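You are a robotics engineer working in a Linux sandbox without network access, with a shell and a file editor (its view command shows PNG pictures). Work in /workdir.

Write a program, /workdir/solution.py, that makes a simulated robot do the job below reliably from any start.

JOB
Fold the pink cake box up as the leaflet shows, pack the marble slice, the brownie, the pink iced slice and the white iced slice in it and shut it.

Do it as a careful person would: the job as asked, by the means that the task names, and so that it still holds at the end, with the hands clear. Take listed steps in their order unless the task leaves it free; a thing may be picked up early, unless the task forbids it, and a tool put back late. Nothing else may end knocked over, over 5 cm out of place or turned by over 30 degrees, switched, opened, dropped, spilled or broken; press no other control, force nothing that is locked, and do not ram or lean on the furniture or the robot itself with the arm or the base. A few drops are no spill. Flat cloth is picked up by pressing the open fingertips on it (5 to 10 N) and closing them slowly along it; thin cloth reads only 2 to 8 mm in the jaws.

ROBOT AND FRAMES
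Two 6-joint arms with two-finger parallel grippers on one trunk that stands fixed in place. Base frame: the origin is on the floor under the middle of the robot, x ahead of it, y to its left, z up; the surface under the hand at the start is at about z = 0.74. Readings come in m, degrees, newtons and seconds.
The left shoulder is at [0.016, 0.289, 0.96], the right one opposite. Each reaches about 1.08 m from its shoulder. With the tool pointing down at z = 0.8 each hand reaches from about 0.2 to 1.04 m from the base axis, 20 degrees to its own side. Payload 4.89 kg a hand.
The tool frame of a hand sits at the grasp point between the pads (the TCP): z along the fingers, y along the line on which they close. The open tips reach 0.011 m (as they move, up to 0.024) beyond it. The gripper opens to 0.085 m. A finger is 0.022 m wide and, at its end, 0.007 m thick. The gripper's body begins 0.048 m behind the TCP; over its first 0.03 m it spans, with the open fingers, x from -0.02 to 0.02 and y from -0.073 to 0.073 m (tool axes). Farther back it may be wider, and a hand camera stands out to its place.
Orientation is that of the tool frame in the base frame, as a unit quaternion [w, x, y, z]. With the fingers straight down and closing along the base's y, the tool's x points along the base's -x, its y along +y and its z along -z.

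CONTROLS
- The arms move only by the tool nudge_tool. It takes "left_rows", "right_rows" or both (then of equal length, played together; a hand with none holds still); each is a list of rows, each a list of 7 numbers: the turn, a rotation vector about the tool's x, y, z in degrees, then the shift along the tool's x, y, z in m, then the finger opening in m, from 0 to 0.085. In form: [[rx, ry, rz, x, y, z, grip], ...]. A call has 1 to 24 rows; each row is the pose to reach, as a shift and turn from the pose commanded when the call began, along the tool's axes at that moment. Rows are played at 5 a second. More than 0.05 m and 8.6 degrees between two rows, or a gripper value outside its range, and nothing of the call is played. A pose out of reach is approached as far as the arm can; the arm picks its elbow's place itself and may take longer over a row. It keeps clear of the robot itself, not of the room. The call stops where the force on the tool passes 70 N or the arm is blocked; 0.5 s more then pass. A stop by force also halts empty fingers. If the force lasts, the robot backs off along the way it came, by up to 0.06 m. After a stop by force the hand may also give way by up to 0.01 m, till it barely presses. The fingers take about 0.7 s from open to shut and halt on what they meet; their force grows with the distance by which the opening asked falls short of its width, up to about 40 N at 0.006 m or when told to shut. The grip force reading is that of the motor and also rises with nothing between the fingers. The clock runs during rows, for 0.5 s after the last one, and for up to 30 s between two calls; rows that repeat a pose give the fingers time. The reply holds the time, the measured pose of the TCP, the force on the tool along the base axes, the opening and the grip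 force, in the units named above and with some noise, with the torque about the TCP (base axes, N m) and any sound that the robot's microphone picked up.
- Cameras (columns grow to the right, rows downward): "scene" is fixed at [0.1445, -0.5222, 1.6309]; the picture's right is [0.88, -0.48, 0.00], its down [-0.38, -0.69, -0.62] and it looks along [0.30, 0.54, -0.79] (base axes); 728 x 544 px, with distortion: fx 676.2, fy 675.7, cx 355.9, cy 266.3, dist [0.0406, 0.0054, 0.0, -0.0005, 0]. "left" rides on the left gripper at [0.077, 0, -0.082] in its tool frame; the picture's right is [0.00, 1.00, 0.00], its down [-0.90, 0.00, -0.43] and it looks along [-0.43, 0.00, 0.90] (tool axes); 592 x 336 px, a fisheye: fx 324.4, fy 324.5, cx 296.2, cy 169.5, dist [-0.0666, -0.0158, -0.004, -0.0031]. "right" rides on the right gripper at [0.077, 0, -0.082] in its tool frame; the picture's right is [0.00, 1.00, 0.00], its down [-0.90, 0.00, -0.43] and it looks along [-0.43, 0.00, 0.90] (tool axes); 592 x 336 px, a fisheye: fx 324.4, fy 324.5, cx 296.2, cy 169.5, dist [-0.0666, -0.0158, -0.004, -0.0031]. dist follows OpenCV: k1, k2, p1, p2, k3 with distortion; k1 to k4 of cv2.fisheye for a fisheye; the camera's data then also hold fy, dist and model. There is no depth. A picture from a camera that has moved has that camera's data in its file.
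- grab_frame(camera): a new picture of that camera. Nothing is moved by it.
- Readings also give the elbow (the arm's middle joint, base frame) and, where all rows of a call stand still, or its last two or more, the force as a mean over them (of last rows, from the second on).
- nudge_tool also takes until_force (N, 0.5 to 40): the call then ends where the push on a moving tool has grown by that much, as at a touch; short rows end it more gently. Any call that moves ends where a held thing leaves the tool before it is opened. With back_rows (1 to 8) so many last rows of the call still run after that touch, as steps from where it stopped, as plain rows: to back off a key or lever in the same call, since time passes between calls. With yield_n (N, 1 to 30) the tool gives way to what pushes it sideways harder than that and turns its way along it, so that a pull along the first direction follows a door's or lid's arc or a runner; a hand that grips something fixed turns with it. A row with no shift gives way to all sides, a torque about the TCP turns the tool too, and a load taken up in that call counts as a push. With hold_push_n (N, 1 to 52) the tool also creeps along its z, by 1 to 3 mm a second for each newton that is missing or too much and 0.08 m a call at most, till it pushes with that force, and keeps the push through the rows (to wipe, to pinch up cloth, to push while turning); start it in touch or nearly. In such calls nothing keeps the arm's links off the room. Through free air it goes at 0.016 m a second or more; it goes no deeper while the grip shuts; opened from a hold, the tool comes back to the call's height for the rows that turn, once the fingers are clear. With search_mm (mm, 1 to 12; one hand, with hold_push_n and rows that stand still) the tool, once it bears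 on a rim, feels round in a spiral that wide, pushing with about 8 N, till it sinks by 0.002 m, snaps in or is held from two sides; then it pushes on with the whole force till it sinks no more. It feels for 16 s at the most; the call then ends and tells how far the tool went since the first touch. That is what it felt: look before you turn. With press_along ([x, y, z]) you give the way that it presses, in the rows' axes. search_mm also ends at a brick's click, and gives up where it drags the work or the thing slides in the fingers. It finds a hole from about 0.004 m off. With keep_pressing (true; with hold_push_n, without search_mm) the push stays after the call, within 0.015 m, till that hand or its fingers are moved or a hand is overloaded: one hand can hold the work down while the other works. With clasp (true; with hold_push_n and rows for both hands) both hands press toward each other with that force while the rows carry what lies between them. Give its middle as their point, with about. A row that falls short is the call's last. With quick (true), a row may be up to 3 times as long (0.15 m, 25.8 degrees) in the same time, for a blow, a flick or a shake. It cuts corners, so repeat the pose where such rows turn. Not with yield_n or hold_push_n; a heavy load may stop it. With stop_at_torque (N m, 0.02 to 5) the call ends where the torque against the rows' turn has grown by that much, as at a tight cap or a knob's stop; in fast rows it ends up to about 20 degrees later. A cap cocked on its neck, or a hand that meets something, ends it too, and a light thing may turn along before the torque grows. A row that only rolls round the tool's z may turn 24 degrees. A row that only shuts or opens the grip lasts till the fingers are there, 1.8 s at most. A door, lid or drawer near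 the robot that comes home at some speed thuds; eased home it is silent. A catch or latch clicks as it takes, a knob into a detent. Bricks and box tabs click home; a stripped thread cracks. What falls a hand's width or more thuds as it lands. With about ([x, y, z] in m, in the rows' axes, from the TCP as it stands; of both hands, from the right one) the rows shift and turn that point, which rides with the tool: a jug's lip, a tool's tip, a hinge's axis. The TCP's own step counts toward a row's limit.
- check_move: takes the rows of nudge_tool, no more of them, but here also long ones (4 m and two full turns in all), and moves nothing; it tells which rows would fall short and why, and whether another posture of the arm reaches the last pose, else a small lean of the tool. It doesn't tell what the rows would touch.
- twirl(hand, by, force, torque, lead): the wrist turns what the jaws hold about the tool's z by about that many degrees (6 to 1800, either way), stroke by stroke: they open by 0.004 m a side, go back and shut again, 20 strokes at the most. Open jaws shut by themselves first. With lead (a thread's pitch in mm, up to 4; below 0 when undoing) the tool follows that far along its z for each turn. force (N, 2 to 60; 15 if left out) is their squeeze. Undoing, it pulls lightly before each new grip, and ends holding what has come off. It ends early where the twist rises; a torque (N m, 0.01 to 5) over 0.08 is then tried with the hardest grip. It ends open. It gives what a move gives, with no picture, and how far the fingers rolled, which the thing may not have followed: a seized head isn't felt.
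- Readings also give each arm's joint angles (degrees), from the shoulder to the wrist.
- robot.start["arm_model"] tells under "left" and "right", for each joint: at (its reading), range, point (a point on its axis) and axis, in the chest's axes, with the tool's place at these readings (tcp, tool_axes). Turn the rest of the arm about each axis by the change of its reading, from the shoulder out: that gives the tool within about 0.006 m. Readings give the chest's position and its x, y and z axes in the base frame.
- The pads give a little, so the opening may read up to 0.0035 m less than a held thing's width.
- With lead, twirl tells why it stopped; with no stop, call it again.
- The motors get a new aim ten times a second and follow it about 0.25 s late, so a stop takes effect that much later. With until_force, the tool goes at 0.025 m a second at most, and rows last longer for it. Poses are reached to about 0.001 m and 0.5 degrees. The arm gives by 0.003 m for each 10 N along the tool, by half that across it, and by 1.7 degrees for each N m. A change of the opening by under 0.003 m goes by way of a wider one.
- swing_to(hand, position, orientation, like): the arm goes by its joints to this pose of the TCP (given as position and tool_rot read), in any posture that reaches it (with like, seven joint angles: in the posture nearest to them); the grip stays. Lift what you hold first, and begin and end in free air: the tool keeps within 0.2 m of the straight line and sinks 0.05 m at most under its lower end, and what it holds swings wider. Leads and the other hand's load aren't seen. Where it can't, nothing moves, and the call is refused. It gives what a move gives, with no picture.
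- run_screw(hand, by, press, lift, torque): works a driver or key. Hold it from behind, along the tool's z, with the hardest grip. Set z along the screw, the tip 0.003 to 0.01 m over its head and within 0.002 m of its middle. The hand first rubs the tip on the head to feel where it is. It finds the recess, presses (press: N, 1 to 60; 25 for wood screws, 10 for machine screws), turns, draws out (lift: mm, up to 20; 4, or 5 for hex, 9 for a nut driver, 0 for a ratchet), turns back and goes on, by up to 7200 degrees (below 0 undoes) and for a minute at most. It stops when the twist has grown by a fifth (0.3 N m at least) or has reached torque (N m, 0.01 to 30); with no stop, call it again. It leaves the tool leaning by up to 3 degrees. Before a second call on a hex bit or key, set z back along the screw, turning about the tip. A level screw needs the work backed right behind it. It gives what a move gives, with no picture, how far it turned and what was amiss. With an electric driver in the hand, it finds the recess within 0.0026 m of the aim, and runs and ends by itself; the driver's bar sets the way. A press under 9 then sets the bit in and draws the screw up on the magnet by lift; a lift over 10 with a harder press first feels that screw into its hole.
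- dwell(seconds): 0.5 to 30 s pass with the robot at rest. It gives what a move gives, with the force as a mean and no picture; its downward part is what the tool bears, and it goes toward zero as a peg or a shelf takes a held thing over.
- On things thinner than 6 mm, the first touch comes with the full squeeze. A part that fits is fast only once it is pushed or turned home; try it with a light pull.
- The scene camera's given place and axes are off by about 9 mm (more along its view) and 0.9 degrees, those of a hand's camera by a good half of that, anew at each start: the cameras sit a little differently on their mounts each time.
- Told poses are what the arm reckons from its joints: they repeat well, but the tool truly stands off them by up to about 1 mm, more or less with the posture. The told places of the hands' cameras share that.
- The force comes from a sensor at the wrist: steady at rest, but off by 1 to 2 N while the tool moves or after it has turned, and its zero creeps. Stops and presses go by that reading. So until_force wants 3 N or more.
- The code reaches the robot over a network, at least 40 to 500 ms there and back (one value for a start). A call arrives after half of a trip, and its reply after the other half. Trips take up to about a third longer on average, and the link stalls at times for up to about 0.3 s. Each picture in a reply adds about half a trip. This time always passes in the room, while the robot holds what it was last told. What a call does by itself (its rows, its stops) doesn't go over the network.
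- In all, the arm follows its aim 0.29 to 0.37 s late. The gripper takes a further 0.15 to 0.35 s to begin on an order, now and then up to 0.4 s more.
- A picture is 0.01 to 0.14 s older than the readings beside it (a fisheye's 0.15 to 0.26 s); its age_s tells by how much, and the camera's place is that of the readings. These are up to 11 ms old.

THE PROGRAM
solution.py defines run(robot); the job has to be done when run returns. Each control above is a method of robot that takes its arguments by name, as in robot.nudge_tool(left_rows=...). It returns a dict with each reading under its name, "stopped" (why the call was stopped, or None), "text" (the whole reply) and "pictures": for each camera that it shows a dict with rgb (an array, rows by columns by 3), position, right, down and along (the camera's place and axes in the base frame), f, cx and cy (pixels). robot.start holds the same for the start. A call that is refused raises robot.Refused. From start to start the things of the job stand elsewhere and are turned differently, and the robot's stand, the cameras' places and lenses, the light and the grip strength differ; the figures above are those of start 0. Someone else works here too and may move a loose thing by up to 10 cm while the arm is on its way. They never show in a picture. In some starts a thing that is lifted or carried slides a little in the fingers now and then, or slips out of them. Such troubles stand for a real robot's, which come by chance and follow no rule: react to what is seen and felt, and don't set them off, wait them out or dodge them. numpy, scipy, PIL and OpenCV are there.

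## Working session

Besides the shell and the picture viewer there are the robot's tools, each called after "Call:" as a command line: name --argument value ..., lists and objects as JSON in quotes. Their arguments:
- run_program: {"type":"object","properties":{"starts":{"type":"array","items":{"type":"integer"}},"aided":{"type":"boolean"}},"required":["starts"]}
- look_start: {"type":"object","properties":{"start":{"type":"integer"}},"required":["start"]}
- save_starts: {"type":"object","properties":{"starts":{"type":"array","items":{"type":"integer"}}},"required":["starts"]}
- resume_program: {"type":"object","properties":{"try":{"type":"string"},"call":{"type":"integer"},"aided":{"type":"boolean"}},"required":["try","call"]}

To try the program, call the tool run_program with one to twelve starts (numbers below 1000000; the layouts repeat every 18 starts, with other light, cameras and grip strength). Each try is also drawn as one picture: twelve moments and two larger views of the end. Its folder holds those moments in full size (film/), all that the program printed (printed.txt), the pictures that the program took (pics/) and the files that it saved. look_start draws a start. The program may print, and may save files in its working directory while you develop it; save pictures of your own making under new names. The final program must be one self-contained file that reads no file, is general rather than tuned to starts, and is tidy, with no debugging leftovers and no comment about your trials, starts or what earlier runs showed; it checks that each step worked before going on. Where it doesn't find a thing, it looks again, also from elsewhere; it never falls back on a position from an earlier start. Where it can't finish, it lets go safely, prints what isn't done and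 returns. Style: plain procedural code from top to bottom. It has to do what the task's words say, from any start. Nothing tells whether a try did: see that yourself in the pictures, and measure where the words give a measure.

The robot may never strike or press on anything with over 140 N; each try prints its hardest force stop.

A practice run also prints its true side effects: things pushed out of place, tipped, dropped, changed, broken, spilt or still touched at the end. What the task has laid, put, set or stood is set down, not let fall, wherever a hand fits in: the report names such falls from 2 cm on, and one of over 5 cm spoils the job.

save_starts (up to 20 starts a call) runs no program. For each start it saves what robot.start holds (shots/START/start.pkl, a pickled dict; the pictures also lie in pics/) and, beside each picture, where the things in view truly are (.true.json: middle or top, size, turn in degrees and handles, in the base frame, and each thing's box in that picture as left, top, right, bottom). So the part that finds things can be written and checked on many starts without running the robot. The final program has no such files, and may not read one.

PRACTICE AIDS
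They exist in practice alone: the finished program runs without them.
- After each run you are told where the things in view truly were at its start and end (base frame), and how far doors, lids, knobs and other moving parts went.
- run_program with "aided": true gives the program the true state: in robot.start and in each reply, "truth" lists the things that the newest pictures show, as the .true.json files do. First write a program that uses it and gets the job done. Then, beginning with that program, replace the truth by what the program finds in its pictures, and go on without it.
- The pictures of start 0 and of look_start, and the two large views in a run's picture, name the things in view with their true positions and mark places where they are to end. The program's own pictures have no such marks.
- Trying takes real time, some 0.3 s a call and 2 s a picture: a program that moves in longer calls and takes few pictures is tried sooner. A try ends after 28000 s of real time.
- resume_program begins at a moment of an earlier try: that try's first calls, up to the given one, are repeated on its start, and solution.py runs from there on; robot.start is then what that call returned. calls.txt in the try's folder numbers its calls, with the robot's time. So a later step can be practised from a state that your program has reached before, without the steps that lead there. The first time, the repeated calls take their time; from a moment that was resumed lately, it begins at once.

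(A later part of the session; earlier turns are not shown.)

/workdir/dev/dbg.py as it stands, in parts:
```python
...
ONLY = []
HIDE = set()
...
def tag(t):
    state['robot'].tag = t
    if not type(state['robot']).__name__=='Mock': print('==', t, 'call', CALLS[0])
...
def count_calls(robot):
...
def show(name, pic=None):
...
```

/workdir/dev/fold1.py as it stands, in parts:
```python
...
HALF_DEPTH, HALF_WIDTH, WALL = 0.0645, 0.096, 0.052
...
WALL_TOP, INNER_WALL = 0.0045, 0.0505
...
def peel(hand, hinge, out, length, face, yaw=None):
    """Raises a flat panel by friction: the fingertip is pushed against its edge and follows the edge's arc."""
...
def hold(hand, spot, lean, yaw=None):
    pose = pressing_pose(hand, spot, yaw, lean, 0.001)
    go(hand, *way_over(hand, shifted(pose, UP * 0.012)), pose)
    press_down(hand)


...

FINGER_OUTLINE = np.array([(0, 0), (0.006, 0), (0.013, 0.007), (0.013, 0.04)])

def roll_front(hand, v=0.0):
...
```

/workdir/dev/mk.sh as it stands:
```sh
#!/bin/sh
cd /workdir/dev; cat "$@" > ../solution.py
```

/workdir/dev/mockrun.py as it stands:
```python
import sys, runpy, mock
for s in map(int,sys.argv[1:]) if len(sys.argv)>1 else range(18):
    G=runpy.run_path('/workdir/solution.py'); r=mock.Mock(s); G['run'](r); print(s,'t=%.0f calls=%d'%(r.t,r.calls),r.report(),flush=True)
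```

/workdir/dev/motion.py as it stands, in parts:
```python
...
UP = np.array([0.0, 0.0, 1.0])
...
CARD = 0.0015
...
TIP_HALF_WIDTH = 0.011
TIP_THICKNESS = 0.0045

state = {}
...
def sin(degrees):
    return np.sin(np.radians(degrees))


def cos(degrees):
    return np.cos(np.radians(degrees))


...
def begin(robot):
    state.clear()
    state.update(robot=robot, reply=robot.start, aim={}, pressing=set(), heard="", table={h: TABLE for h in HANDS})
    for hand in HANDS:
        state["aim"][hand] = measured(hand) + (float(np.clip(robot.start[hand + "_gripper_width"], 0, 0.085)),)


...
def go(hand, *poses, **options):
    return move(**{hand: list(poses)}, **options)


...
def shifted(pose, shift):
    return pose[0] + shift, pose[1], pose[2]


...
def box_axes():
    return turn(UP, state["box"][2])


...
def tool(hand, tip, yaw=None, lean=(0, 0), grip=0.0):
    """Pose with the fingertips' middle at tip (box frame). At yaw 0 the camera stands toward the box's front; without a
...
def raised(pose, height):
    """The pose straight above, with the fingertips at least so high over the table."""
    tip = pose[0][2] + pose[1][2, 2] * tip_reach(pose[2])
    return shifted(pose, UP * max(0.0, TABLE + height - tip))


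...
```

Call:
resume_program --try "020_start0" --call 56 --aided true

```text
start 0: the program ran to its end; ended at 175 s after 25 calls; force stops 0; side effects: slice box is still touched; picture: runs/021_start0/film.png
truly, at the start (base frame, m): pink cake box middle [0.409, 0.124, 0.741], turned -104.0 degrees; marble slice middle [0.393, -0.274, 0.755], turned -45.0 degrees; pink cake box inside top [0.41, 0.124, 0.742], turned -104.0 degrees; brownie middle [0.453, -0.333, 0.755], turned -45.0 degrees; pink iced slice middle [0.523, -0.262, 0.755], turned -45.0 degrees; white iced slice middle [0.463, -0.203, 0.755], turned -45.0 degrees; pink cake box lid middle [0.581, 0.08, 0.741], turned to -0.0 degrees (shut 90.0, open 0.0); cake finger tray middle [0.458, -0.268, 0.745], turned -45.0 degrees; pink cake box lid flap middle [0.662, 0.059, 0.741], turned to -0.0 degrees (shut 90.0, open 0.0); pink cake box left lid wing middle [0.612, 0.188, 0.741], turned to 0.0 degrees (shut 90.0, open 0.0); pink cake box back wall middle [0.497, 0.102, 0.741], turned to -0.0 degrees (shut 90.0, open 0.0); pink cake box right lid wing middle [0.556, -0.029, 0.741], turned to 0.0 degrees (shut 90.0, open 0.0); pink cake box left back ear middle [0.527, 0.22, 0.741], turned to 0.0 degrees (shut 90.0, open 0.0); pink cake box right back ear middle [0.466, -0.016, 0.741], turned to 0.0 degrees (shut 90.0, open 0.0); pink cake box left side middle [0.44, 0.243, 0.741], turned to -0.0 degrees (shut 90.0, open 0.0); box leaflet middle [0.9, 0.09, 0.873], turned -88.0 degrees
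truly, at the end (base frame, m): pink cake box middle [0.452, 0.163, 0.741], turned -91.0 degrees; marble slice middle [0.393, -0.274, 0.755], turned -45.0 degrees; pink cake box inside top [0.453, 0.163, 0.742], turned -91.0 degrees; brownie middle [0.453, -0.333, 0.755], turned -45.0 degrees; pink iced slice middle [0.523, -0.262, 0.755], turned -45.0 degrees; white iced slice middle [0.463, -0.203, 0.755], turned -45.0 degrees; pink cake box back wall middle [0.542, 0.161, 0.741], turned to 0.2 degrees (shut 90.0, open 0.0); pink cake box right back ear middle [0.516, 0.089, 0.77], turned to 82.5 degrees (shut 90.0, open 0.0); pink cake box left back ear middle [0.519, 0.233, 0.769], turned to 81.2 degrees (shut 90.0, open 0.0); pink cake box left side middle [0.453, 0.261, 0.767], turned to 83.6 degrees (shut 90.0, open 0.0); pink cake box right side middle [0.45, 0.063, 0.767], turned to 82.8 degrees (shut 90.0, open 0.0); pink cake box left front ear middle [0.386, 0.234, 0.77], turned to 79.7 degrees (shut 90.0, open 0.0); pink cake box right front ear middle [0.383, 0.093, 0.77], turned to 80.8 degrees (shut 90.0, open 0.0); pink cake box lid middle [0.629, 0.159, 0.741], turned to -0.1 degrees (shut 90.0, open 0.0); pink cake box front wall middle [0.361, 0.164, 0.741], turned to -0.0 degrees (shut 90.0, open 0.0); pink cake box wall top middle [0.332, 0.165, 0.741], turned to -0.0 degrees (shut 90.0, open 0.0)
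truly, parts that move: pink cake box lid turns from 90 (shut) to 0 (open) degrees: -0 at the start, -0.1 to -0 on the way, -0.1 at the end; pink cake box lid flap turns from 90 (shut) to 0 (open) degrees: -0 at the start, -0 to 0.1 on the way, 0.1 at the end; pink cake box left lid wing turns from 90 (shut) to 0 (open) degrees: 0 at the start, -0.1 to 0 on the way, 0 at the end; pink cake box back wall turns from 90 (shut) to 0 (open) degrees: -0 at the start, -0 to 0.2 on the way, 0.2 at the end; pink cake box right lid wing turns from 90 (shut) to 0 (open) degrees: 0 at the start, 0 to 0.1 on the way, 0.1 at the end; pink cake box left back ear turns from 90 (shut) to 0 (open) degrees: 0 at the start, -7.7 to 147.6 on the way, 81.2 at the end; pink cake box right back ear turns from 90 (shut) to 0 (open) degrees: 0 at the start, -4.8 to 149.7 on the way, 82.5 at the end; pink cake box left side turns from 90 (shut) to 0 (open) degrees: -0 at the start, -0 to 141.4 on the way, 83.6 at the end
== front call 0
4 look t=137 R[-100.1,0.0,120.0] F[0,0,0] g0 | lfe=80 ls=84 rfe=81 rs=83 | box[0, 0, 1] 0 tilt0 
7 table t=143 STOP R[-181.4,0.1,0.1] F[0,0,0] g0 | lfe=80 ls=84 rs=83 | box[0, 0, 1] 0 tilt0 
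11 edge t=151 R[-152.6,0.7,2.1] F[-2,0,4] g0 | lfe=80 ls=84 rfe=81 rs=83 | box[0, 0, 1] 0 tilt0 
12 peeled t=154 R[-137.2,0.5,34.7] F[0,0,-1] g0 | lfe=80 ls=84 rfe=81 rs=83 | box[0, 0, 1] 0 tilt0 
13 left at t=155 R[-167.8,-0.8,2.4] F[1,0,0] g0 | lfe=80 ls=84 rfe=81 rs=83 | box[0, 0, 1] 0 tilt0 
14 opened t=157 R[-198.0,-0.7,3.1] F[1,0,0] g51 | ls=84 rfe=81 rs=83 | box[0, 0, 1] 0 tilt0 
15 curl t=159 R[-141.4,-0.6,74.4] F[0,1,-1] g51 | lfe=80 ls=84 rfe=81 rs=83 | box[0, 0, 1] 0 tilt0 
16 up t=161 R[-70.7,-0.7,67.2] F[0,0,0] g51 | lfe=80 ls=84 rfe=81 rs=83 | box[0, 0, 1] 0 tilt0 
17 over t=163 R[-65.9,-0.2,57.1] F[1,0,0] g51 | lfe=80 ls=84 rfe=81 rs=83 | box[0, 0, 1] 0 tilt0 
18 down t=164 R[-64.9,0.1,43.9] F[1,0,1] g51 | lfe=80 ls=84 rfe=81 rs=83 | box[0, 0, 1] 0 tilt0 
19 backed t=166 R[-51.0,-0.0,36.5] F[0,0,-1] g30 | lfe=80 ls=84 rfe=81 rs=83 | box[0, 0, 1] 0 tilt0 
20 low t=167 R[-50.6,-0.1,20.4] F[1,0,0] g30 | lfe=80 ls=84 rfe=81 rs=83 | box[0, 0, 1] 0 tilt0 
21 near t=169 R[-59.7,0.3,13.7] F[1,0,0] g12 | lfe=80 ls=84 rfe=81 rs=83 | box[0, 0, 1] 0 tilt0 
22 shut t=171 R[-62.5,0.3,13.1] F[1,0,0] g0 | lfe=80 ls=84 rfe=81 rs=83 | box[0, 0, 1] 0 tilt0 
23 open t=173 R[-62.9,0.1,12.8] F[1,0,0] g30 | lfe=80 ls=84 rfe=81 rs=83 | box[0, 0, 1] 0 tilt0 
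25 end t=175 R[-62.8,0.2,100.5] F[1,0,-1] g30 | lfe=80 ls=84 rfe=81 rs=83 | box[1, 0, 1] 0 tilt0
```

```bash
cd /workdir/dev && python - <<'E'
s=open('fold1.py').read()
i=s.index('FINGER_OUTLINE =')
s=s[:i]+'''def roll_front(hand):
    """Raises the front wall by its inner wall, rolls that over the ears and pinches it home."""
    hinge = peel(hand, (-HALF_DEPTH - WALL - WALL_TOP / 2, 0.0), (-1, 0), INNER_WALL + WALL_TOP / 2, TIP_HALF_WIDTH, 180)

    def way(angle):
        return np.array([-cos(angle), sin(angle)])

    def on_inner_wall(wall, bend, distance):
        return (np.array([-HALF_DEPTH, CARD / 2]) + way(wall) * WALL + way(wall + bend / 2) * WALL_TOP
                + way(wall + bend) * distance + way(wall + bend - 90) * CARD / 2)

    def on_edge(wall, bend):
        edge = on_inner_wall(wall, bend, INNER_WALL)
        return tool(hand, (edge[0] - TIP_HALF_WIDTH, 0, max(0.004, edge[1] - 0.02)), 180)

    def on_face(wall, bend, distance, spin=90, grip=0.0):
        spot = on_inner_wall(wall, bend, distance)
        lead = TIP_HALF_WIDTH * cos(spin) + TIP_THICKNESS * sin(spin) * np.clip((195 - wall - bend) / 30, 0, 1) + grip / 2
        return tool(hand, (spot[0] - lead, 0, spot[1]), 180 - spin, grip=grip)

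    go(hand, *[on_edge(*a) for a in ((0, 15), (0, 22), (7, 25), (15, 28), (22, 33))])
    show('curl')
    go(hand, *[on_edge(*a) for a in ((30, 38), (37, 42), (44, 46))])
    show('curl')
    go(hand, *[on_face(*a) for a in ((50, 46, 0.028, 15), (58, 46, 0.025, 45), (66, 48, 0.024, 75), (74, 52, 0.024))])
    show('turned')
    go(hand, *[on_face(*a) for a in ((84, 57, 0.024), (90, 62, 0.024))])
    show('up')
    go(hand, *[on_face(90, 62, 0.024, 90, grip) for grip in (0.01, 0.02, 0.03, 0.04, 0.04, 0.04)])
    show('opened')
    go(hand, *[on_face(*a, 90, 0.04) for a in ((90, 75, 0.025), (90, 90, 0.026))])
    show('over')
    go(hand, *[on_face(*a, 90, 0.04) for a in ((90, 105, 0.027), (90, 120, 0.028))])
    show('down')
    wall = -HALF_DEPTH - CARD / 2

    def clamp(opening, height):
        return tool(hand, (wall + opening / 2, 0, height), grip=opening)

    go(hand, *[clamp(0.03, 0.036)] * 4)
    show('backed')
    go(hand, clamp(0.03, 0.028), clamp(0.03, 0.022))
    show('low')
    go(hand, clamp(0.02, 0.019), clamp(0.02, 0.019), clamp(0.012, 0.017), clamp(0.012, 0.017))
    show('near')
    shut = clamp(0.006, 0.017)
    go(hand, *[(shut[0], shut[1], 0.0)] * 4)
    show('shut')
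    go(hand, *[(shut[0], shut[1], 0.03)] * 4)
    show('open')
    go(hand, raised(state['aim'][hand], 0.1))
'''
open('fold1.py','w').write(s)
s=open('motion.py').read()
s=s.replace("TIP_THICKNESS = 0.0045","TIP_THICKNESS = 0.006")
open('motion.py','w').write(s)
E
cat > m3.py <<'E'
def run(robot):
    begin(count_calls(robot)); state['box']=np.array([0.451,0.163,-1.0]); ONLY[:]=['right']; HIDE.update(['lbe','rbe'])
    tag('front'); hold('left',(0.042,0.0),(32,0)); go('right',tool('right',(-0.1,0,0.12))); show('look','right'); roll_front('right'); show('end','right')
E
./mk.sh motion.py fold1.py dbg.py m3.py;  python mockrun.py 0
```

```text
0 t=46 calls=22 [front: arms 16 (link-1-0.005/link-10.005)]
```

Call:
resume_program --try "020_start0" --call 56 --aided true

```text
start 0: the program ran to its end; ended at 175 s after 24 calls; force stops 0; side effects: slice box is still touched; picture: runs/022_start0/film.png
truly, at the start (base frame, m): pink cake box middle [0.409, 0.124, 0.741], turned -104.0 degrees; marble slice middle [0.393, -0.274, 0.755], turned -45.0 degrees; pink cake box inside top [0.41, 0.124, 0.742], turned -104.0 degrees; brownie middle [0.453, -0.333, 0.755], turned -45.0 degrees; pink iced slice middle [0.523, -0.262, 0.755], turned -45.0 degrees; white iced slice middle [0.463, -0.203, 0.755], turned -45.0 degrees; pink cake box lid middle [0.581, 0.08, 0.741], turned to -0.0 degrees (shut 90.0, open 0.0); cake finger tray middle [0.458, -0.268, 0.745], turned -45.0 degrees; pink cake box lid flap middle [0.662, 0.059, 0.741], turned to -0.0 degrees (shut 90.0, open 0.0); pink cake box left lid wing middle [0.612, 0.188, 0.741], turned to 0.0 degrees (shut 90.0, open 0.0); pink cake box back wall middle [0.497, 0.102, 0.741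], turned to -0.0 degrees (shut 90.0, open 0.0); pink cake box right lid wing middle [0.556, -0.029, 0.741], turned to 0.0 degrees (shut 90.0, open 0.0); pink cake box left back ear middle [0.527, 0.22, 0.741], turned to 0.0 degrees (shut 90.0, open 0.0); pink cake box right back ear middle [0.466, -0.016, 0.741], turned to 0.0 degrees (shut 90.0, open 0.0); pink cake box left side middle [0.44, 0.243, 0.741], turned to -0.0 degrees (shut 90.0, open 0.0); box leaflet middle [0.9, 0.09, 0.873], turned -88.0 degrees
truly, at the end (base frame, m): pink cake box middle [0.453, 0.163, 0.741], turned -91.0 degrees; marble slice middle [0.393, -0.274, 0.755], turned -45.0 degrees; pink cake box inside top [0.454, 0.163, 0.742], turned -91.0 degrees; brownie middle [0.453, -0.333, 0.755], turned -45.0 degrees; pink iced slice middle [0.523, -0.262, 0.755], turned -45.0 degrees; white iced slice middle [0.463, -0.203, 0.755], turned -45.0 degrees; pink cake box back wall middle [0.544, 0.161, 0.741], turned to 0.2 degrees (shut 90.0, open 0.0); pink cake box right back ear middle [0.517, 0.09, 0.77], turned to 82.5 degrees (shut 90.0, open 0.0); pink cake box left back ear middle [0.521, 0.233, 0.769], turned to 81.2 degrees (shut 90.0, open 0.0); pink cake box right side middle [0.451, 0.063, 0.767], turned to 82.8 degrees (shut 90.0, open 0.0); pink cake box left side middle [0.455, 0.262, 0.767], turned to 83.6 degrees (shut 90.0, open 0.0); pink cake box inner wall middle [0.316, 0.165, 0.773], turned to 34.7 degrees (shut 90.0, open 0.0); pink cake box right front ear middle [0.385, 0.093, 0.77], turned to 80.8 degrees (shut 90.0, open 0.0); pink cake box left front ear middle [0.387, 0.234, 0.77], turned to 79.7 degrees (shut 90.0, open 0.0); pink cake box front wall middle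 [0.363, 0.164, 0.746], turned to 12.1 degrees (shut 90.0, open 0.0); pink cake box wall top middle [0.335, 0.165, 0.753], turned to 3.2 degrees (shut 90.0, open 0.0)
truly, parts that move: pink cake box lid turns from 90 (shut) to 0 (open) degrees: -0 at the start, -0.2 to -0 on the way, -0.2 at the end; pink cake box lid flap turns from 90 (shut) to 0 (open) degrees: -0 at the start, -0 to -0 on the way, -0 at the end; pink cake box left lid wing turns from 90 (shut) to 0 (open) degrees: 0 at the start, 0 to 0 on the way, 0 at the end; pink cake box back wall turns from 90 (shut) to 0 (open) degrees: -0 at the start, -0 to 0.2 on the way, 0.2 at the end; pink cake box right lid wing turns from 90 (shut) to 0 (open) degrees: 0 at the start, 0 to 0.1 on the way, 0.1 at the end; pink cake box left back ear turns from 90 (shut) to 0 (open) degrees: 0 at the start, 0 to 81.2 on the way, 81.2 at the end; pink cake box right back ear turns from 90 (shut) to 0 (open) degrees: 0 at the start, 0 to 82.6 on the way, 82.5 at the end; pink cake box left side turns from 90 (shut) to 0 (open) degrees: -0 at the start, -0 to 83.7 on the way, 83.6 at the end
== front call 0
4 look t=137 R[-99.5,0.5,119.6] F[0,0,0] g0 | lfe=80 ls=84 rfe=81 rs=83 | box[0, 0, 1] 0 tilt0 
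6 table t=143 STOP R[-187.4,0.1,0.3] F[0,-1,0] g0 | lfe=80 ls=84 rs=83 | box[0, 0, 1] 0 tilt0 
8 edge t=147 R[-182.6,0.3,0.4] F[-9,-1,3] g0 | lfe=80 ls=84 rs=83 | box[1, 0, 1] 0 tilt0 
9 peeled t=149 R[-167.9,0.0,36.4] F[-9,-1,4] g0 | iw=28 lfe=80 ls=84 rs=83 wt=16 | box[2, 0, 1] 0 tilt0 
10 left at t=150 R[-194.8,-0.7,4.4] F[0,0,0] g0 | iw=9 ls=84 rfe=81 rs=83 wt=1 | box[2, 0, 1] 0 tilt0 
11 curl t=152 R[-157.8,0.4,44.4] F[-3,-1,0] g0 | fw=6 iw=35 lfe=80 ls=84 rfe=81 rs=83 wt=17 | box[2, 0, 1] 0 tilt0 
12 curl t=154 R[-115.3,0.1,71.7] F[-2,-2,0] g0 | fw=28 iw=57 lfe=80 ls=84 rfe=81 rs=83 wt=17 | box[2, 0, 1] 0 tilt0 
13 turned t=158 R[-70.5,0.1,74.4] F[-1,0,-1] g0 | fw=12 iw=35 lfe=80 ls=84 rfe=81 rs=83 wt=3 | box[2, 0, 1] 0 tilt0 
14 up t=159 R[-47.2,-0.3,68.6] F[0,0,0] g0 | fw=12 iw=35 lfe=80 ls=84 rfe=81 rs=83 wt=3 | box[2, 0, 1] 0 tilt0 
15 opened t=161 R[-67.2,-0.2,68.9] F[-1,0,-1] g40 | fw=12 iw=35 lfe=80 ls=84 rfe=81 rs=83 wt=3 | box[2, 0, 1] 0 tilt0 
16 over t=163 R[-58.4,0.1,56.7] F[-1,0,-1] g40 | fw=12 iw=35 lfe=80 ls=84 rfe=81 rs=83 wt=3 | box[2, 0, 1] 0 tilt0 
17 down t=164 R[-55.6,0.1,41.2] F[-1,0,0] g40 | fw=12 iw=35 lfe=80 ls=84 rfe=81 rs=83 wt=3 | box[2, 0, 1] 0 tilt0 
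18 backed t=166 R[-50.6,0.5,35.5] F[-1,0,-1] g29 | fw=12 iw=35 lfe=80 ls=84 rfe=81 rs=83 wt=3 | box[2, 0, 1] 0 tilt0 
19 low t=167 R[-50.0,-0.4,21.2] F[-1,0,0] g29 | fw=12 iw=35 lfe=80 ls=84 rfe=81 rs=83 wt=3 | box[2, 0, 1] 0 tilt0 
20 near t=169 R[-59.6,-0.1,16.9] F[0,0,-1] g12 | fw=12 iw=35 lfe=80 ls=84 rfe=81 rs=83 wt=3 | box[2, 0, 1] 0 tilt0 
21 shut t=171 R[-62.0,-0.2,17.4] F[0,0,0] g0 | fw=12 iw=35 lfe=80 ls=84 rfe=81 rs=83 wt=3 | box[2, 0, 1] 0 tilt0 
22 open t=173 R[-62.3,-0.3,18.2] F[0,-1,-1] g30 | fw=12 iw=35 lfe=80 ls=84 rfe=81 rs=83 wt=3 | box[2, 0, 1] 0 tilt0 
24 end t=174 R[-61.6,-0.2,100.1] F[-1,0,-2] g30 | fw=12 iw=35 lfe=80 ls=84 rfe=81 rs=83 wt=3 | box[2, 0, 1] 0 tilt0
```

```bash
cd /workdir/dev && python - <<'E'
s=open('fold1.py').read()
i=s.index("    def on_edge"); j=s.index("    show('up')")
s=s[:i]+'''    def on_edge(wall, bend):
        edge = on_inner_wall(wall, bend, INNER_WALL)
        return tool(hand, (edge[0] - TIP_HALF_WIDTH, 0, max(0.002, edge[1] - 0.007)), 180)

    def on_face(wall, bend, distance, spin=90, grip=0.0):
        spot = on_inner_wall(wall, bend, distance)
        lead = TIP_HALF_WIDTH * cos(spin) + TIP_THICKNESS * sin(spin) * np.clip((195 - wall - bend) / 30, 0, 1) + grip / 2
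        return tool(hand, (spot[0] - lead, 0, spot[1]), 180 - spin, grip=grip)

    go(hand, *[on_edge(*a) for a in ((0, 5), (0, 17), (0, 28), (1, 38), (4, 48), (10, 57), (18, 66), (27, 74))])
    show('curl')
    go(hand, *[on_face(*a, 0) for a in ((30, 72, 0.032), (35, 66, 0.021), (45, 60, 0.021))])
    show('slid')
    go(hand, *[on_face(*a) for a in ((52, 58, 0.021, 25), (60, 57, 0.022, 55), (70, 57, 0.022))])
    show('turned')
    go(hand, *[on_face(*a) for a in ((80, 58, 0.023), (90, 62, 0.024))])
'''+s[j:]
open('fold1.py','w').write(s)
E
./mk.sh motion.py fold1.py dbg.py m3.py;  python mockrun.py 0
```

```text
0 t=46 calls=22 [front: arms 16 (link-1-0.005/link-10.005)]
```

Call:
resume_program --try "020_start0" --call 56 --aided true

```text
start 0: the program ran to its end; ended at 176 s after 24 calls; force stops 0; side effects: slice box is still touched; picture: runs/023_start0/film.png
truly, at the start (base frame, m): pink cake box middle [0.409, 0.124, 0.741], turned -104.0 degrees; marble slice middle [0.393, -0.274, 0.755], turned -45.0 degrees; pink cake box inside top [0.41, 0.124, 0.742], turned -104.0 degrees; brownie middle [0.453, -0.333, 0.755], turned -45.0 degrees; pink iced slice middle [0.523, -0.262, 0.755], turned -45.0 degrees; white iced slice middle [0.463, -0.203, 0.755], turned -45.0 degrees; pink cake box lid middle [0.581, 0.08, 0.741], turned to -0.0 degrees (shut 90.0, open 0.0); cake finger tray middle [0.458, -0.268, 0.745], turned -45.0 degrees; pink cake box lid flap middle [0.662, 0.059, 0.741], turned to -0.0 degrees (shut 90.0, open 0.0); pink cake box left lid wing middle [0.612, 0.188, 0.741], turned to 0.0 degrees (shut 90.0, open 0.0); pink cake box back wall middle [0.497, 0.102, 0.741], turned to -0.0 degrees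 (shut 90.0, open 0.0); pink cake box right lid wing middle [0.556, -0.029, 0.741], turned to 0.0 degrees (shut 90.0, open 0.0); pink cake box left back ear middle [0.527, 0.22, 0.741], turned to 0.0 degrees (shut 90.0, open 0.0); pink cake box right back ear middle [0.466, -0.016, 0.741], turned to 0.0 degrees (shut 90.0, open 0.0); pink cake box left side middle [0.44, 0.243, 0.741], turned to -0.0 degrees (shut 90.0, open 0.0); box leaflet middle [0.9, 0.09, 0.873], turned -88.0 degrees
truly, at the end (base frame, m): pink cake box middle [0.452, 0.163, 0.741], turned -91.0 degrees; marble slice middle [0.393, -0.274, 0.755], turned -45.0 degrees; pink cake box inside top [0.453, 0.163, 0.742], turned -91.0 degrees; brownie middle [0.453, -0.333, 0.755], turned -45.0 degrees; pink iced slice middle [0.523, -0.262, 0.755], turned -45.0 degrees; white iced slice middle [0.463, -0.203, 0.755], turned -45.0 degrees; pink cake box back wall middle [0.543, 0.161, 0.741], turned to 0.2 degrees (shut 90.0, open 0.0); pink cake box right back ear middle [0.517, 0.09, 0.77], turned to 82.5 degrees (shut 90.0, open 0.0); pink cake box left back ear middle [0.52, 0.233, 0.769], turned to 81.2 degrees (shut 90.0, open 0.0); pink cake box right side middle [0.45, 0.064, 0.767], turned to 82.8 degrees (shut 90.0, open 0.0); pink cake box left side middle [0.454, 0.262, 0.767], turned to 83.6 degrees (shut 90.0, open 0.0); pink cake box left front ear middle [0.386, 0.234, 0.77], turned to 79.7 degrees (shut 90.0, open 0.0); pink cake box right front ear middle [0.384, 0.094, 0.77], turned to 80.8 degrees (shut 90.0, open 0.0); pink cake box inner wall middle [0.316, 0.165, 0.769], turned to 41.7 degrees (shut 90.0, open 0.0); pink cake box front wall middle [0.362, 0.165, 0.745],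 turned to 7.8 degrees (shut 90.0, open 0.0); pink cake box lid middle [0.63, 0.159, 0.741], turned to -0.2 degrees (shut 90.0, open 0.0)
truly, parts that move: pink cake box lid turns from 90 (shut) to 0 (open) degrees: -0 at the start, -0.2 to -0 on the way, -0.2 at the end; pink cake box lid flap turns from 90 (shut) to 0 (open) degrees: -0 at the start, -0 to -0 on the way, -0 at the end; pink cake box left lid wing turns from 90 (shut) to 0 (open) degrees: 0 at the start, 0 to 0 on the way, 0 at the end; pink cake box back wall turns from 90 (shut) to 0 (open) degrees: -0 at the start, -0 to 0.2 on the way, 0.2 at the end; pink cake box right lid wing turns from 90 (shut) to 0 (open) degrees: 0 at the start, 0 to 0.1 on the way, 0.1 at the end; pink cake box left back ear turns from 90 (shut) to 0 (open) degrees: 0 at the start, 0 to 81.2 on the way, 81.2 at the end; pink cake box right back ear turns from 90 (shut) to 0 (open) degrees: 0 at the start, 0 to 82.6 on the way, 82.5 at the end; pink cake box left side turns from 90 (shut) to 0 (open) degrees: -0 at the start, -0 to 83.7 on the way, 83.6 at the end
== front call 0
4 look t=137 R[-99.6,0.2,119.9] F[0,0,0] g0 | lfe=80 ls=84 rfe=81 rs=83 | box[0, 0, 1] 0 tilt0 
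6 table t=143 STOP R[-187.2,-0.1,0.4] F[0,0,0] g0 | lfe=80 ls=84 rs=83 | box[0, 0, 1] 0 tilt0 
8 edge t=147 R[-182.9,0.3,0.4] F[-9,-1,3] g0 | lfe=80 ls=84 rs=83 | box[0, 0, 1] 0 tilt0 
9 peeled t=149 R[-168.1,0.1,36.6] F[-8,-1,4] g0 | iw=29 lfe=80 ls=84 rs=83 wt=15 | box[1, 0, 1] 0 tilt0 
10 left at t=150 R[-195.3,-0.8,4.4] F[0,0,0] g0 | iw=10 ls=84 rfe=81 rs=83 wt=2 | box[1, 0, 1] 0 tilt0 
11 curl t=153 R[-113.7,-0.5,71.8] F[-2,0,0] g0 | fw=28 iw=60 lfe=80 ls=84 rfe=81 rs=83 wt=17 | box[1, 0, 1] 0 tilt0 
12 slid t=155 R[-106.8,-0.5,62.7] F[-1,-1,0] g0 | fw=23 iw=79 lfe=80 ls=84 rfe=81 rs=83 wt=16 | box[1, 0, 1] 0 tilt0 
13 turned t=158 R[-74.7,-0.2,72.3] F[-1,0,-1] g0 | fw=8 iw=42 lfe=80 ls=84 rfe=81 rs=83 wt=3 | box[1, 0, 1] 0 tilt0 
14 up t=159 R[-47.3,-0.1,68.7] F[-1,0,0] g0 | fw=8 iw=42 lfe=80 ls=84 rfe=81 rs=83 wt=3 | box[1, 0, 1] 0 tilt0 
15 opened t=162 R[-67.1,-0.4,68.9] F[0,0,-1] g40 | fw=8 iw=42 lfe=80 ls=84 rfe=81 rs=83 wt=3 | box[1, 0, 1] 0 tilt0 
16 over t=163 R[-58.5,-0.2,56.3] F[-1,0,-1] g40 | fw=8 iw=42 lfe=80 ls=84 rfe=81 rs=83 wt=3 | box[1, 0, 1] 0 tilt0 
17 down t=164 R[-55.8,-0.2,41.9] F[-1,0,0] g40 | fw=8 iw=42 lfe=80 ls=84 rfe=81 rs=83 wt=3 | box[1, 0, 1] 0 tilt0 
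18 backed t=166 R[-50.1,-0.1,35.8] F[-1,0,-1] g29 | fw=8 iw=42 lfe=80 ls=84 rfe=81 rs=83 wt=3 | box[1, 0, 1] 0 tilt0 
19 low t=168 R[-50.8,-0.1,21.4] F[-1,0,0] g29 | fw=8 iw=42 lfe=80 ls=84 rfe=81 rs=83 wt=3 | box[1, 0, 1] 0 tilt0 
20 near t=169 R[-60.0,-0.6,16.9] F[0,1,0] g12 | fw=8 iw=42 lfe=80 ls=84 rfe=81 rs=83 wt=3 | box[1, 0, 1] 0 tilt0 
21 shut t=171 R[-62.1,-0.4,17.4] F[-1,0,0] g0 | fw=8 iw=42 lfe=80 ls=84 rfe=81 rs=83 wt=3 | box[1, 0, 1] 0 tilt0 
22 open t=174 R[-62.2,-0.4,17.3] F[-1,0,-1] g30 | fw=8 iw=42 lfe=80 ls=84 rfe=81 rs=83 wt=3 | box[1, 0, 1] 0 tilt0 
24 end t=175 R[-63.0,0.1,100.2] F[-1,0,-1] g30 | fw=8 iw=42 lfe=80 ls=84 rfe=81 rs=83 | box[1, 0, 1] 0 tilt0
```

```bash
cd /workdir/dev && python - <<'E'
s=open('fold1.py').read()
i=s.index("    go(hand, *[on_edge(*a) for a in ((0, 5)"); j=s.index("    show('up')")
s=s[:i]+'''    go(hand, *[on_edge(*a) for a in ((0, 5), (0, 17), (2, 28), (7, 38), (15, 45), (25, 49))])
    show('curl')
    go(hand, *[on_edge(*a) for a in ((35, 50), (42, 50))])
    show('curl')
    go(hand, *[on_face(*a, 0) for a in ((52, 50, 0.041), (62, 50, 0.038))])
    show('slid')
    go(hand, *[on_face(*a) for a in ((69, 51, 0.036, 30), (76, 51, 0.034, 60), (82, 52, 0.032))])
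    show('turned')
    go(hand, *[on_face(*a) for a in ((90, 56, 0.028), (90, 62, 0.024))])
'''+s[j:]
open('fold1.py','w').write(s)
E
./mk.sh motion.py fold1.py dbg.py m3.py
```

```text
(no output)
```

Call:
resume_program --try "020_start0" --call 56 --aided true

```text
start 0: the program ran to its end; ended at 178 s after 25 calls; force stops 0; side effects: slice box is still touched; picture: runs/024_start0/film.png
truly, at the start (base frame, m): pink cake box middle [0.409, 0.124, 0.741], turned -104.0 degrees; marble slice middle [0.393, -0.274, 0.755], turned -45.0 degrees; pink cake box inside top [0.41, 0.124, 0.742], turned -104.0 degrees; brownie middle [0.453, -0.333, 0.755], turned -45.0 degrees; pink iced slice middle [0.523, -0.262, 0.755], turned -45.0 degrees; white iced slice middle [0.463, -0.203, 0.755], turned -45.0 degrees; pink cake box lid middle [0.581, 0.08, 0.741], turned to -0.0 degrees (shut 90.0, open 0.0); cake finger tray middle [0.458, -0.268, 0.745], turned -45.0 degrees; pink cake box lid flap middle [0.662, 0.059, 0.741], turned to -0.0 degrees (shut 90.0, open 0.0); pink cake box left lid wing middle [0.612, 0.188, 0.741], turned to 0.0 degrees (shut 90.0, open 0.0); pink cake box back wall middle [0.497, 0.102, 0.741], turned to -0.0 degrees (shut 90.0, open 0.0); pink cake box right lid wing middle [0.556, -0.029, 0.741], turned to 0.0 degrees (shut 90.0, open 0.0); pink cake box left back ear middle [0.527, 0.22, 0.741], turned to 0.0 degrees (shut 90.0, open 0.0); pink cake box right back ear middle [0.466, -0.016, 0.741], turned to 0.0 degrees (shut 90.0, open 0.0); pink cake box left side middle [0.44, 0.243, 0.741], turned to -0.0 degrees (shut 90.0, open 0.0); box leaflet middle [0.9, 0.09, 0.873], turned -88.0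 degrees
truly, at the end (base frame, m): pink cake box middle [0.452, 0.163, 0.741], turned -91.0 degrees; marble slice middle [0.393, -0.274, 0.755], turned -45.0 degrees; pink cake box inside top [0.453, 0.163, 0.742], turned -91.0 degrees; brownie middle [0.453, -0.333, 0.755], turned -45.0 degrees; pink iced slice middle [0.523, -0.262, 0.755], turned -45.0 degrees; white iced slice middle [0.463, -0.203, 0.755], turned -45.0 degrees; pink cake box back wall middle [0.543, 0.161, 0.741], turned to 0.3 degrees (shut 90.0, open 0.0); pink cake box wall top middle [0.385, 0.164, 0.791], turned to 149.3 degrees (shut 90.0, open 0.0); pink cake box front wall middle [0.385, 0.164, 0.767], turned to 85.7 degrees (shut 90.0, open 0.0); pink cake box inner wall middle [0.399, 0.164, 0.767], turned to 6.0 degrees (shut 90.0, open 0.0); pink cake box right back ear middle [0.516, 0.078, 0.776], turned to 82.4 degrees (shut 90.0, open 0.0); pink cake box left back ear middle [0.52, 0.245, 0.776], turned to 81.1 degrees (shut 90.0, open 0.0); pink cake box right side middle [0.45, 0.055, 0.764], turned to 62.7 degrees (shut 90.0, open 0.0); pink cake box left side middle [0.454, 0.271, 0.764], turned to 63.1 degrees (shut 90.0, open 0.0); pink cake box lid middle [0.63, 0.159, 0.741], turned to -0.3 degrees (shut 90.0, open 0.0); pink cake box right front ear middle [0.416, 0.063, 0.768], turned to 163.6 degrees (shut 90.0, open 0.0)
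truly, parts that move: pink cake box lid turns from 90 (shut) to 0 (open) degrees: -0 at the start, -0.3 to -0 on the way, -0.3 at the end; pink cake box lid flap turns from 90 (shut) to 0 (open) degrees: -0 at the start, -0 to -0 on the way, -0 at the end; pink cake box left lid wing turns from 90 (shut) to 0 (open) degrees: 0 at the start, 0 to 0 on the way, 0 at the end; pink cake box back wall turns from 90 (shut) to 0 (open) degrees: -0 at the start, -0 to 0.3 on the way, 0.3 at the end; pink cake box right lid wing turns from 90 (shut) to 0 (open) degrees: 0 at the start, 0 to 0.1 on the way, 0.1 at the end; pink cake box left back ear turns from 90 (shut) to 0 (open) degrees: 0 at the start, 0 to 81.2 on the way, 81.1 at the end; pink cake box right back ear turns from 90 (shut) to 0 (open) degrees: 0 at the start, 0 to 82.6 on the way, 82.4 at the end; pink cake box left side turns from 90 (shut) to 0 (open) degrees: -0 at the start, -0 to 83.7 on the way, 63.1 at the end
== front call 0
4 look t=137 R[-99.5,0.5,119.6] F[0,0,0] g0 | lfe=80 ls=84 rfe=81 rs=83 | box[0, 0, 1] 0 tilt0 
6 table t=143 STOP R[-187.4,-0.4,0.3] F[0,-1,0] g0 | lfe=80 ls=84 rs=83 | box[0, 0, 1] 0 tilt0 
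8 edge t=147 R[-182.0,0.1,0.3] F[-9,0,3] g0 | lfe=80 ls=84 rs=83 | box[1, 0, 1] 0 tilt0 
9 peeled t=149 R[-167.7,0.2,36.5] F[-8,-1,4] g0 | iw=29 lfe=80 ls=84 rs=83 wt=15 | box[2, 0, 1] 0 tilt0 
10 left at t=150 R[-194.5,0.2,4.7] F[0,0,0] g0 | iw=10 ls=84 rfe=81 rs=83 wt=1 | box[2, 0, 1] 0 tilt0 
11 curl t=153 R[-139.1,-0.1,68.2] F[-2,0,0] g0 | fw=24 iw=32 lfe=80 ls=84 rfe=81 rs=83 wt=19 | box[2, 0, 1] 0 tilt0 
12 curl t=154 R[-113.0,0.1,83.8] F[-2,-1,1] g0 | fw=42 iw=32 lfe=80 ls=83 rfe=81 rs=83 wt=20 | box[2, 0, 1] 0 tilt0 
13 slid t=156 R[-87.0,-0.0,86.8] F[-2,0,1] g0 | fw=63 iw=29 lfe=84 ls=80 rfe=84 rs=81 wt=18 | box[2, 0, 1] 0 tilt0 
14 turned t=159 R[-54.5,-0.4,80.3] F[-1,0,0] g0 | fw=91 iw=20 lfe=92 ls=79 rfe=92 rs=80 wt=12 | box[2, 0, 1] 0 tilt0 
15 up t=160 R[-47.0,-0.1,70.3] F[-1,0,3] g0 | fw=91 iw=32 lfe=95 ls=80 rfe=95 rs=80 wt=21 | box[2, 0, 1] 0 tilt0 
16 opened t=163 R[-67.4,-0.2,68.8] F[-1,0,1] g40 | fw=99 iw=23 lfe=116 ls=72 rfe=116 rs=72 wt=15 | box[2, 0, 1] 0 tilt0 
17 over t=164 R[-58.8,-0.1,58.9] F[-1,-1,6] g40 | fw=109 iw=27 lfe=142 ls=73 rfe=142 rs=73 wt=19 | box[2, 0, 1] 0 tilt0 
18 down t=165 R[-53.3,0.1,46.1] F[4,0,7] g41 | fw=113 iw=27 lfe=167 ls=70 rfe=167 rs=70 wt=67 | box[2, 0, 1] 0 tilt0 
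19 backed t=167 R[-48.1,-0.0,41.5] F[4,0,12] g30 | fw=115 iw=16 lfe=172 ls=63 rfe=172 rs=63 wt=92 | box[2, 0, 1] 0 tilt0 
20 low t=168 R[-42.2,0.1,35.1] F[15,-4,24] g32 | fw=125 lfe=172 ls=52 rfe=172 rs=52 wt=100 | box[2, 0, 1] 0 tilt0 
21 near t=170 R[-47.6,0.6,39.2] F[19,-10,45] g14 | fw=112 iw=-18 lfe=172 ls=58 rfe=172 rs=58 wt=140 | box[1, 0, 1] 0 tilt0 
22 shut t=172 R[-60.6,1.3,32.6] F[-2,-2,34] g11 | fw=89 iw=-10 lfe=164 ls=62 rfe=164 rs=62 wt=162 | box[1, 0, 1] 0 tilt0 
23 open t=176 R[-61.2,1.9,33.8] F[0,0,-1] g30 | fw=86 iw=6 lfe=164 ls=63 rfe=164 rs=63 wt=149 | box[1, 0, 1] 0 tilt0 
25 end t=177 R[-62.7,-0.3,83.7] F[0,0,-1] g30 | fw=86 iw=6 ls=63 rfe=164 rs=63 wt=149 | box[1, 0, 1] 0 tilt0
```

```bash
cd /workdir/dev && python - <<'E'
s=open('fold1.py').read()
i=s.index("def roll_front")
s=s[:i]+'''def roll_front(hand):
    """Raises the front wall by its inner wall, rolls that over the ears and pinches it home."""
    peel(hand, (-HALF_DEPTH - WALL - WALL_TOP / 2, 0.0), (-1, 0), INNER_WALL + WALL_TOP / 2, TIP_HALF_WIDTH, 180)

    def way(angle):
        return np.array([-cos(angle), 0, sin(angle)])

    def on_inner_wall(wall, bend, distance):
        return (np.array([-HALF_DEPTH, 0, CARD / 2]) + way(wall) * WALL + way(wall + bend / 2) * WALL_TOP
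                + way(wall + bend) * distance + way(wall + bend - 90) * CARD / 2)

    def leading_finger(spot, normal, spin, lean, grip):
        """The finger that is to go inside stands over spot, with its nearest corner in the plane there."""
        axes = box_axes().T @ tool(hand, spot, 180 - spin, (lean, 0))[1]
        stand_off = TIP_HALF_WIDTH * abs(axes[:, 0] @ normal) + PAD / 2 * abs(axes[:, 1] @ normal)
        return tool(hand, spot + normal * stand_off + axes[:, 1] * (grip + PAD) / 2, 180 - spin, (lean, 0), grip)

    def on_edge(wall, bend):
        edge = on_inner_wall(wall, bend, INNER_WALL)
        return leading_finger(np.array([edge[0], 0, max(0.002, edge[2] - 0.007)]), way(0), 0, 0, 0.05)

    def on_face(wall, bend, distance, spin=90, lean=0, grip=0.05):
        return leading_finger(on_inner_wall(wall, bend, distance), way(wall + bend - 90), spin, lean, grip)

    go(hand, *[shifted(on_edge(0, 0), box_axes() @ way(0) * 0.008)] * 4)
    go(hand, *[on_edge(*a) for a in ((0, 5), (0, 17), (1, 28), (4, 39), (9, 49), (16, 58), (25, 65))])
    show('curl')
    go(hand, *[on_face(*a) for a in ((32, 69, 0.041, 0), (40, 73, 0.038, 0), (47, 77, 0.037, 15))])
    show('face')
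    go(hand, *[on_face(*a) for a in ((54, 80, 0.037, 45, -3), (61, 83, 0.037, 70, -6), (68, 86, 0.037, 90, -9))])
    show('turned')
    go(hand, *[on_face(*a) for a in ((76, 89, 0.037, 90, -12), (83, 93, 0.037, 90, -12))])
    show('over')
    go(hand, *[on_face(*a) for a in ((86, 100, 0.037, 90, -12), (87, 107, 0.037, 90, -9, 0.044))] * 1)
    show('backed')
    for bend, lean, grip in ((120, -5, 0.037), (135, 0, 0.030), (150, 0, 0.0225), (165, 0, 0.0145)):
        go(hand, *[on_face(89, bend, 0.034 + PAD / 2 * cos(bend - 90), 90, lean, grip)] * 2)
        show('down')
    shut = tool(hand, (-HALF_DEPTH + WALL_TOP / 2, 0, 0.018))
    go(hand, *[shut] * 4)
    show('shut')
    go(hand, *[(shut[0], shut[1], 0.03)] * 4)
    show('open')
    go(hand, raised(state['aim'][hand], 0.1))
'''
open('fold1.py','w').write(s)
s=open('motion.py').read()
s=s.replace("TIP_THICKNESS = 0.006","PAD = 0.0065").replace("TIP_THICKNESS","PAD")
open('motion.py','w').write(s)
E
./mk.sh motion.py fold1.py dbg.py m3.py; python mockrun.py 0
```

```text
0 t=45 calls=22 [front: arms 19 (link-1-0.005/link-10.005)]
```

Call:
resume_program --try "020_start0" --call 56 --aided true

```text
start 0: the program ran to its end; ended at 175 s after 24 calls; force stops 0; side effects: slice box is still touched; picture: runs/025_start0/film.png
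truly, at the start (base frame, m): pink cake box middle [0.409, 0.124, 0.741], turned -104.0 degrees; marble slice middle [0.393, -0.274, 0.755], turned -45.0 degrees; pink cake box inside top [0.41, 0.124, 0.742], turned -104.0 degrees; brownie middle [0.453, -0.333, 0.755], turned -45.0 degrees; pink iced slice middle [0.523, -0.262, 0.755], turned -45.0 degrees; white iced slice middle [0.463, -0.203, 0.755], turned -45.0 degrees; pink cake box lid middle [0.581, 0.08, 0.741], turned to -0.0 degrees (shut 90.0, open 0.0); cake finger tray middle [0.458, -0.268, 0.745], turned -45.0 degrees; pink cake box lid flap middle [0.662, 0.059, 0.741], turned to -0.0 degrees (shut 90.0, open 0.0); pink cake box left lid wing middle [0.612, 0.188, 0.741], turned to 0.0 degrees (shut 90.0, open 0.0); pink cake box back wall middle [0.497, 0.102, 0.741], turned to -0.0 degrees (shut 90.0, open 0.0); pink cake box right lid wing middle [0.556, -0.029, 0.741], turned to 0.0 degrees (shut 90.0, open 0.0); pink cake box left back ear middle [0.527, 0.22, 0.741], turned to 0.0 degrees (shut 90.0, open 0.0); pink cake box right back ear middle [0.466, -0.016, 0.741], turned to 0.0 degrees (shut 90.0, open 0.0); pink cake box left side middle [0.44, 0.243, 0.741], turned to -0.0 degrees (shut 90.0, open 0.0); box leaflet middle [0.9, 0.09, 0.873], turned -88.0 degrees
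truly, at the end (base frame, m): pink cake box middle [0.452, 0.163, 0.741], turned -91.0 degrees; marble slice middle [0.393, -0.274, 0.755], turned -45.0 degrees; pink cake box inside top [0.453, 0.163, 0.742], turned -91.0 degrees; brownie middle [0.453, -0.333, 0.755], turned -45.0 degrees; pink iced slice middle [0.523, -0.262, 0.755], turned -45.0 degrees; white iced slice middle [0.463, -0.203, 0.755], turned -45.0 degrees; pink cake box back wall middle [0.543, 0.161, 0.741], turned to 0.2 degrees (shut 90.0, open 0.0); pink cake box inner wall middle [0.375, 0.164, 0.799], turned to 73.1 degrees (shut 90.0, open 0.0); pink cake box right back ear middle [0.516, 0.09, 0.77], turned to 82.5 degrees (shut 90.0, open 0.0); pink cake box left back ear middle [0.52, 0.233, 0.77], turned to 81.2 degrees (shut 90.0, open 0.0); pink cake box wall top middle [0.354, 0.165, 0.784], turned to 25.0 degrees (shut 90.0, open 0.0); pink cake box front wall middle [0.371, 0.164, 0.761], turned to 50.9 degrees (shut 90.0, open 0.0); pink cake box right side middle [0.45, 0.063, 0.767], turned to 82.7 degrees (shut 90.0, open 0.0); pink cake box left side middle [0.454, 0.262, 0.767], turned to 83.4 degrees (shut 90.0, open 0.0); pink cake box right front ear middle [0.384, 0.093, 0.77], turned to 82.1 degrees (shut 90.0, open 0.0); pink cake box left front ear middle [0.387, 0.234, 0.77], turned to 82.7 degrees (shut 90.0, open 0.0)
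truly, parts that move: pink cake box lid turns from 90 (shut) to 0 (open) degrees: -0 at the start, -0.2 to -0 on the way, -0.2 at the end; pink cake box lid flap turns from 90 (shut) to 0 (open) degrees: -0 at the start, -0 to -0 on the way, -0 at the end; pink cake box left lid wing turns from 90 (shut) to 0 (open) degrees: 0 at the start, 0 to 0 on the way, 0 at the end; pink cake box back wall turns from 90 (shut) to 0 (open) degrees: -0 at the start, -0 to 0.2 on the way, 0.2 at the end; pink cake box right lid wing turns from 90 (shut) to 0 (open) degrees: 0 at the start, 0 to 0.1 on the way, 0.1 at the end; pink cake box left back ear turns from 90 (shut) to 0 (open) degrees: 0 at the start, 0 to 81.2 on the way, 81.2 at the end; pink cake box right back ear turns from 90 (shut) to 0 (open) degrees: 0 at the start, 0 to 82.6 on the way, 82.5 at the end; pink cake box left side turns from 90 (shut) to 0 (open) degrees: -0 at the start, -0 to 88.7 on the way, 83.4 at the end
== front call 0
4 look t=137 R[-99.2,0.0,119.8] F[0,0,0] g0 | lfe=80 ls=84 rfe=81 rs=83 | box[0, 0, 1] 0 tilt0 
6 table t=143 STOP R[-187.7,-0.3,0.3] F[0,-1,0] g0 | lfe=80 ls=84 rs=83 | box[0, 0, 1] 0 tilt0 
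8 edge t=147 R[-182.6,0.1,0.5] F[-8,-1,3] g0 | lfe=80 ls=84 rs=83 | box[0, 0, 1] 0 tilt0 
9 peeled t=149 R[-168.4,-0.1,36.3] F[-9,-1,4] g0 | iw=28 lfe=80 ls=84 rs=83 wt=15 | box[1, 0, 1] 0 tilt0 
10 left at t=150 R[-194.9,-0.8,4.1] F[0,0,0] g0 | iw=10 ls=84 rfe=81 rs=83 wt=1 | box[1, 0, 1] 0 tilt0 
12 curl t=155 R[-126.4,-27.8,70.5] F[-2,0,0] g51 | fw=24 iw=45 ls=84 rfe=81 rs=83 wt=20 | box[1, 0, 1] 0 tilt0 
13 face t=156 R[-95.3,-26.9,80.4] F[-1,1,1] g51 | fw=47 iw=57 lfe=81 ls=82 rfe=81 rs=83 wt=21 | box[1, 0, 1] 0 tilt0 
14 turned t=160 R[-78.2,0.4,66.9] F[-1,-1,1] g51 | fw=63 iw=72 lfe=84 ls=80 rfe=84 rs=80 wt=21 | box[1, 0, 1] 0 tilt0 
15 over t=161 R[-58.1,0.9,55.6] F[0,-1,4] g51 | fw=80 iw=76 lfe=98 ls=81 rfe=98 rs=81 wt=20 | box[1, 0, 1] 0 tilt0 
16 backed t=163 R[-52.4,-0.3,44.5] F[1,2,1] g44 | fw=83 iw=91 lfe=89 ls=86 rfe=89 rs=86 wt=20 | box[1, 0, 1] 0 tilt0 
17 down t=164 R[-50.6,-0.9,36.3] F[1,-2,2] g37 | fw=85 iw=106 lfe=89 ls=88 rfe=89 rs=88 wt=18 | box[1, 0, 1] 0 tilt0 
18 down t=166 R[-51.9,0.4,31.0] F[0,0,1] g30 | fw=88 iw=119 lfe=89 ls=89 rfe=89 rs=89 wt=18 | box[1, 0, 1] 0 tilt0 
19 down t=167 R[-54.6,-0.4,24.2] F[1,-1,2] g22 | fw=90 iw=131 lfe=90 ls=88 rfe=90 rs=87 wt=20 | box[1, 0, 1] 0 tilt0 
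20 down t=168 R[-58.0,-0.1,19.9] F[3,0,0] g13 | fw=90 iw=129 lfe=90 ls=88 rfe=90 rs=88 wt=37 | box[1, 0, 1] 0 tilt0 
21 shut t=170 R[-61.6,-0.1,16.6] F[5,-2,0] g6 | fw=90 iw=127 lfe=90 ls=88 rfe=90 rs=88 wt=53 | box[1, 0, 1] 0 tilt0 
22 open t=173 R[-61.8,-0.1,17.8] F[0,0,0] g30 | fw=90 iw=119 lfe=90 ls=88 rfe=90 rs=88 wt=42 | box[1, 0, 1] 0 tilt0 
24 end t=175 R[-62.5,-0.9,98.7] F[-1,0,-1] g30 | fw=51 iw=73 lfe=83 ls=83 rfe=82 rs=83 wt=25 | box[1, 0, 1] 0 tilt0
```

```bash
cd /workdir/dev && tail -8 ../runs/025_start0/calls.txt; cat > m3.py <<'E'
def run(robot):
    begin(count_calls(robot)); state['box']=np.array([0.451,0.163,-1.0]); ONLY[:]=['right']; HIDE.update(['lbe','rbe']); hand='right'
    a=state['aim'][hand]; state['aim'][hand]=a=(a[0],a[1],0.0); show('0')
    for dz in (3,6,9,12):
        go(hand,shifted(a,-UP*dz*0.001),step=0.002); show('down%d'%dz)
    b=state['aim'][hand]
    go(hand,*[(b[0],b[1],0.012)]*3); show('open')
    c=tool(hand, (-HALF_DEPTH + WALL_TOP / 2+0.001, 0, 0.035),grip=0.012)
    go(hand,c); show('raised')
    go(hand,*[(c[0],c[1],0.0)]*3); show('shut')
    for dz in (4,8,12,16):
        go(hand,(c[0]-UP*dz*0.001,c[1],0.0),step=0.002); show('down%d'%dz)
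    b=state['aim'][hand]
    go(hand,*[(b[0],b[1],0.03)]*3); show('open')
E
./mk.sh motion.py fold1.py dbg.py m3.py
```

```text
73 164.3 s nudge_tool
74 165.7 s nudge_tool
75 167.1 s nudge_tool
76 168.5 s nudge_tool
77 170.3 s nudge_tool
78 173.3 s nudge_tool
79 174.7 s nudge_tool
80 175.1 s grab_frame
```

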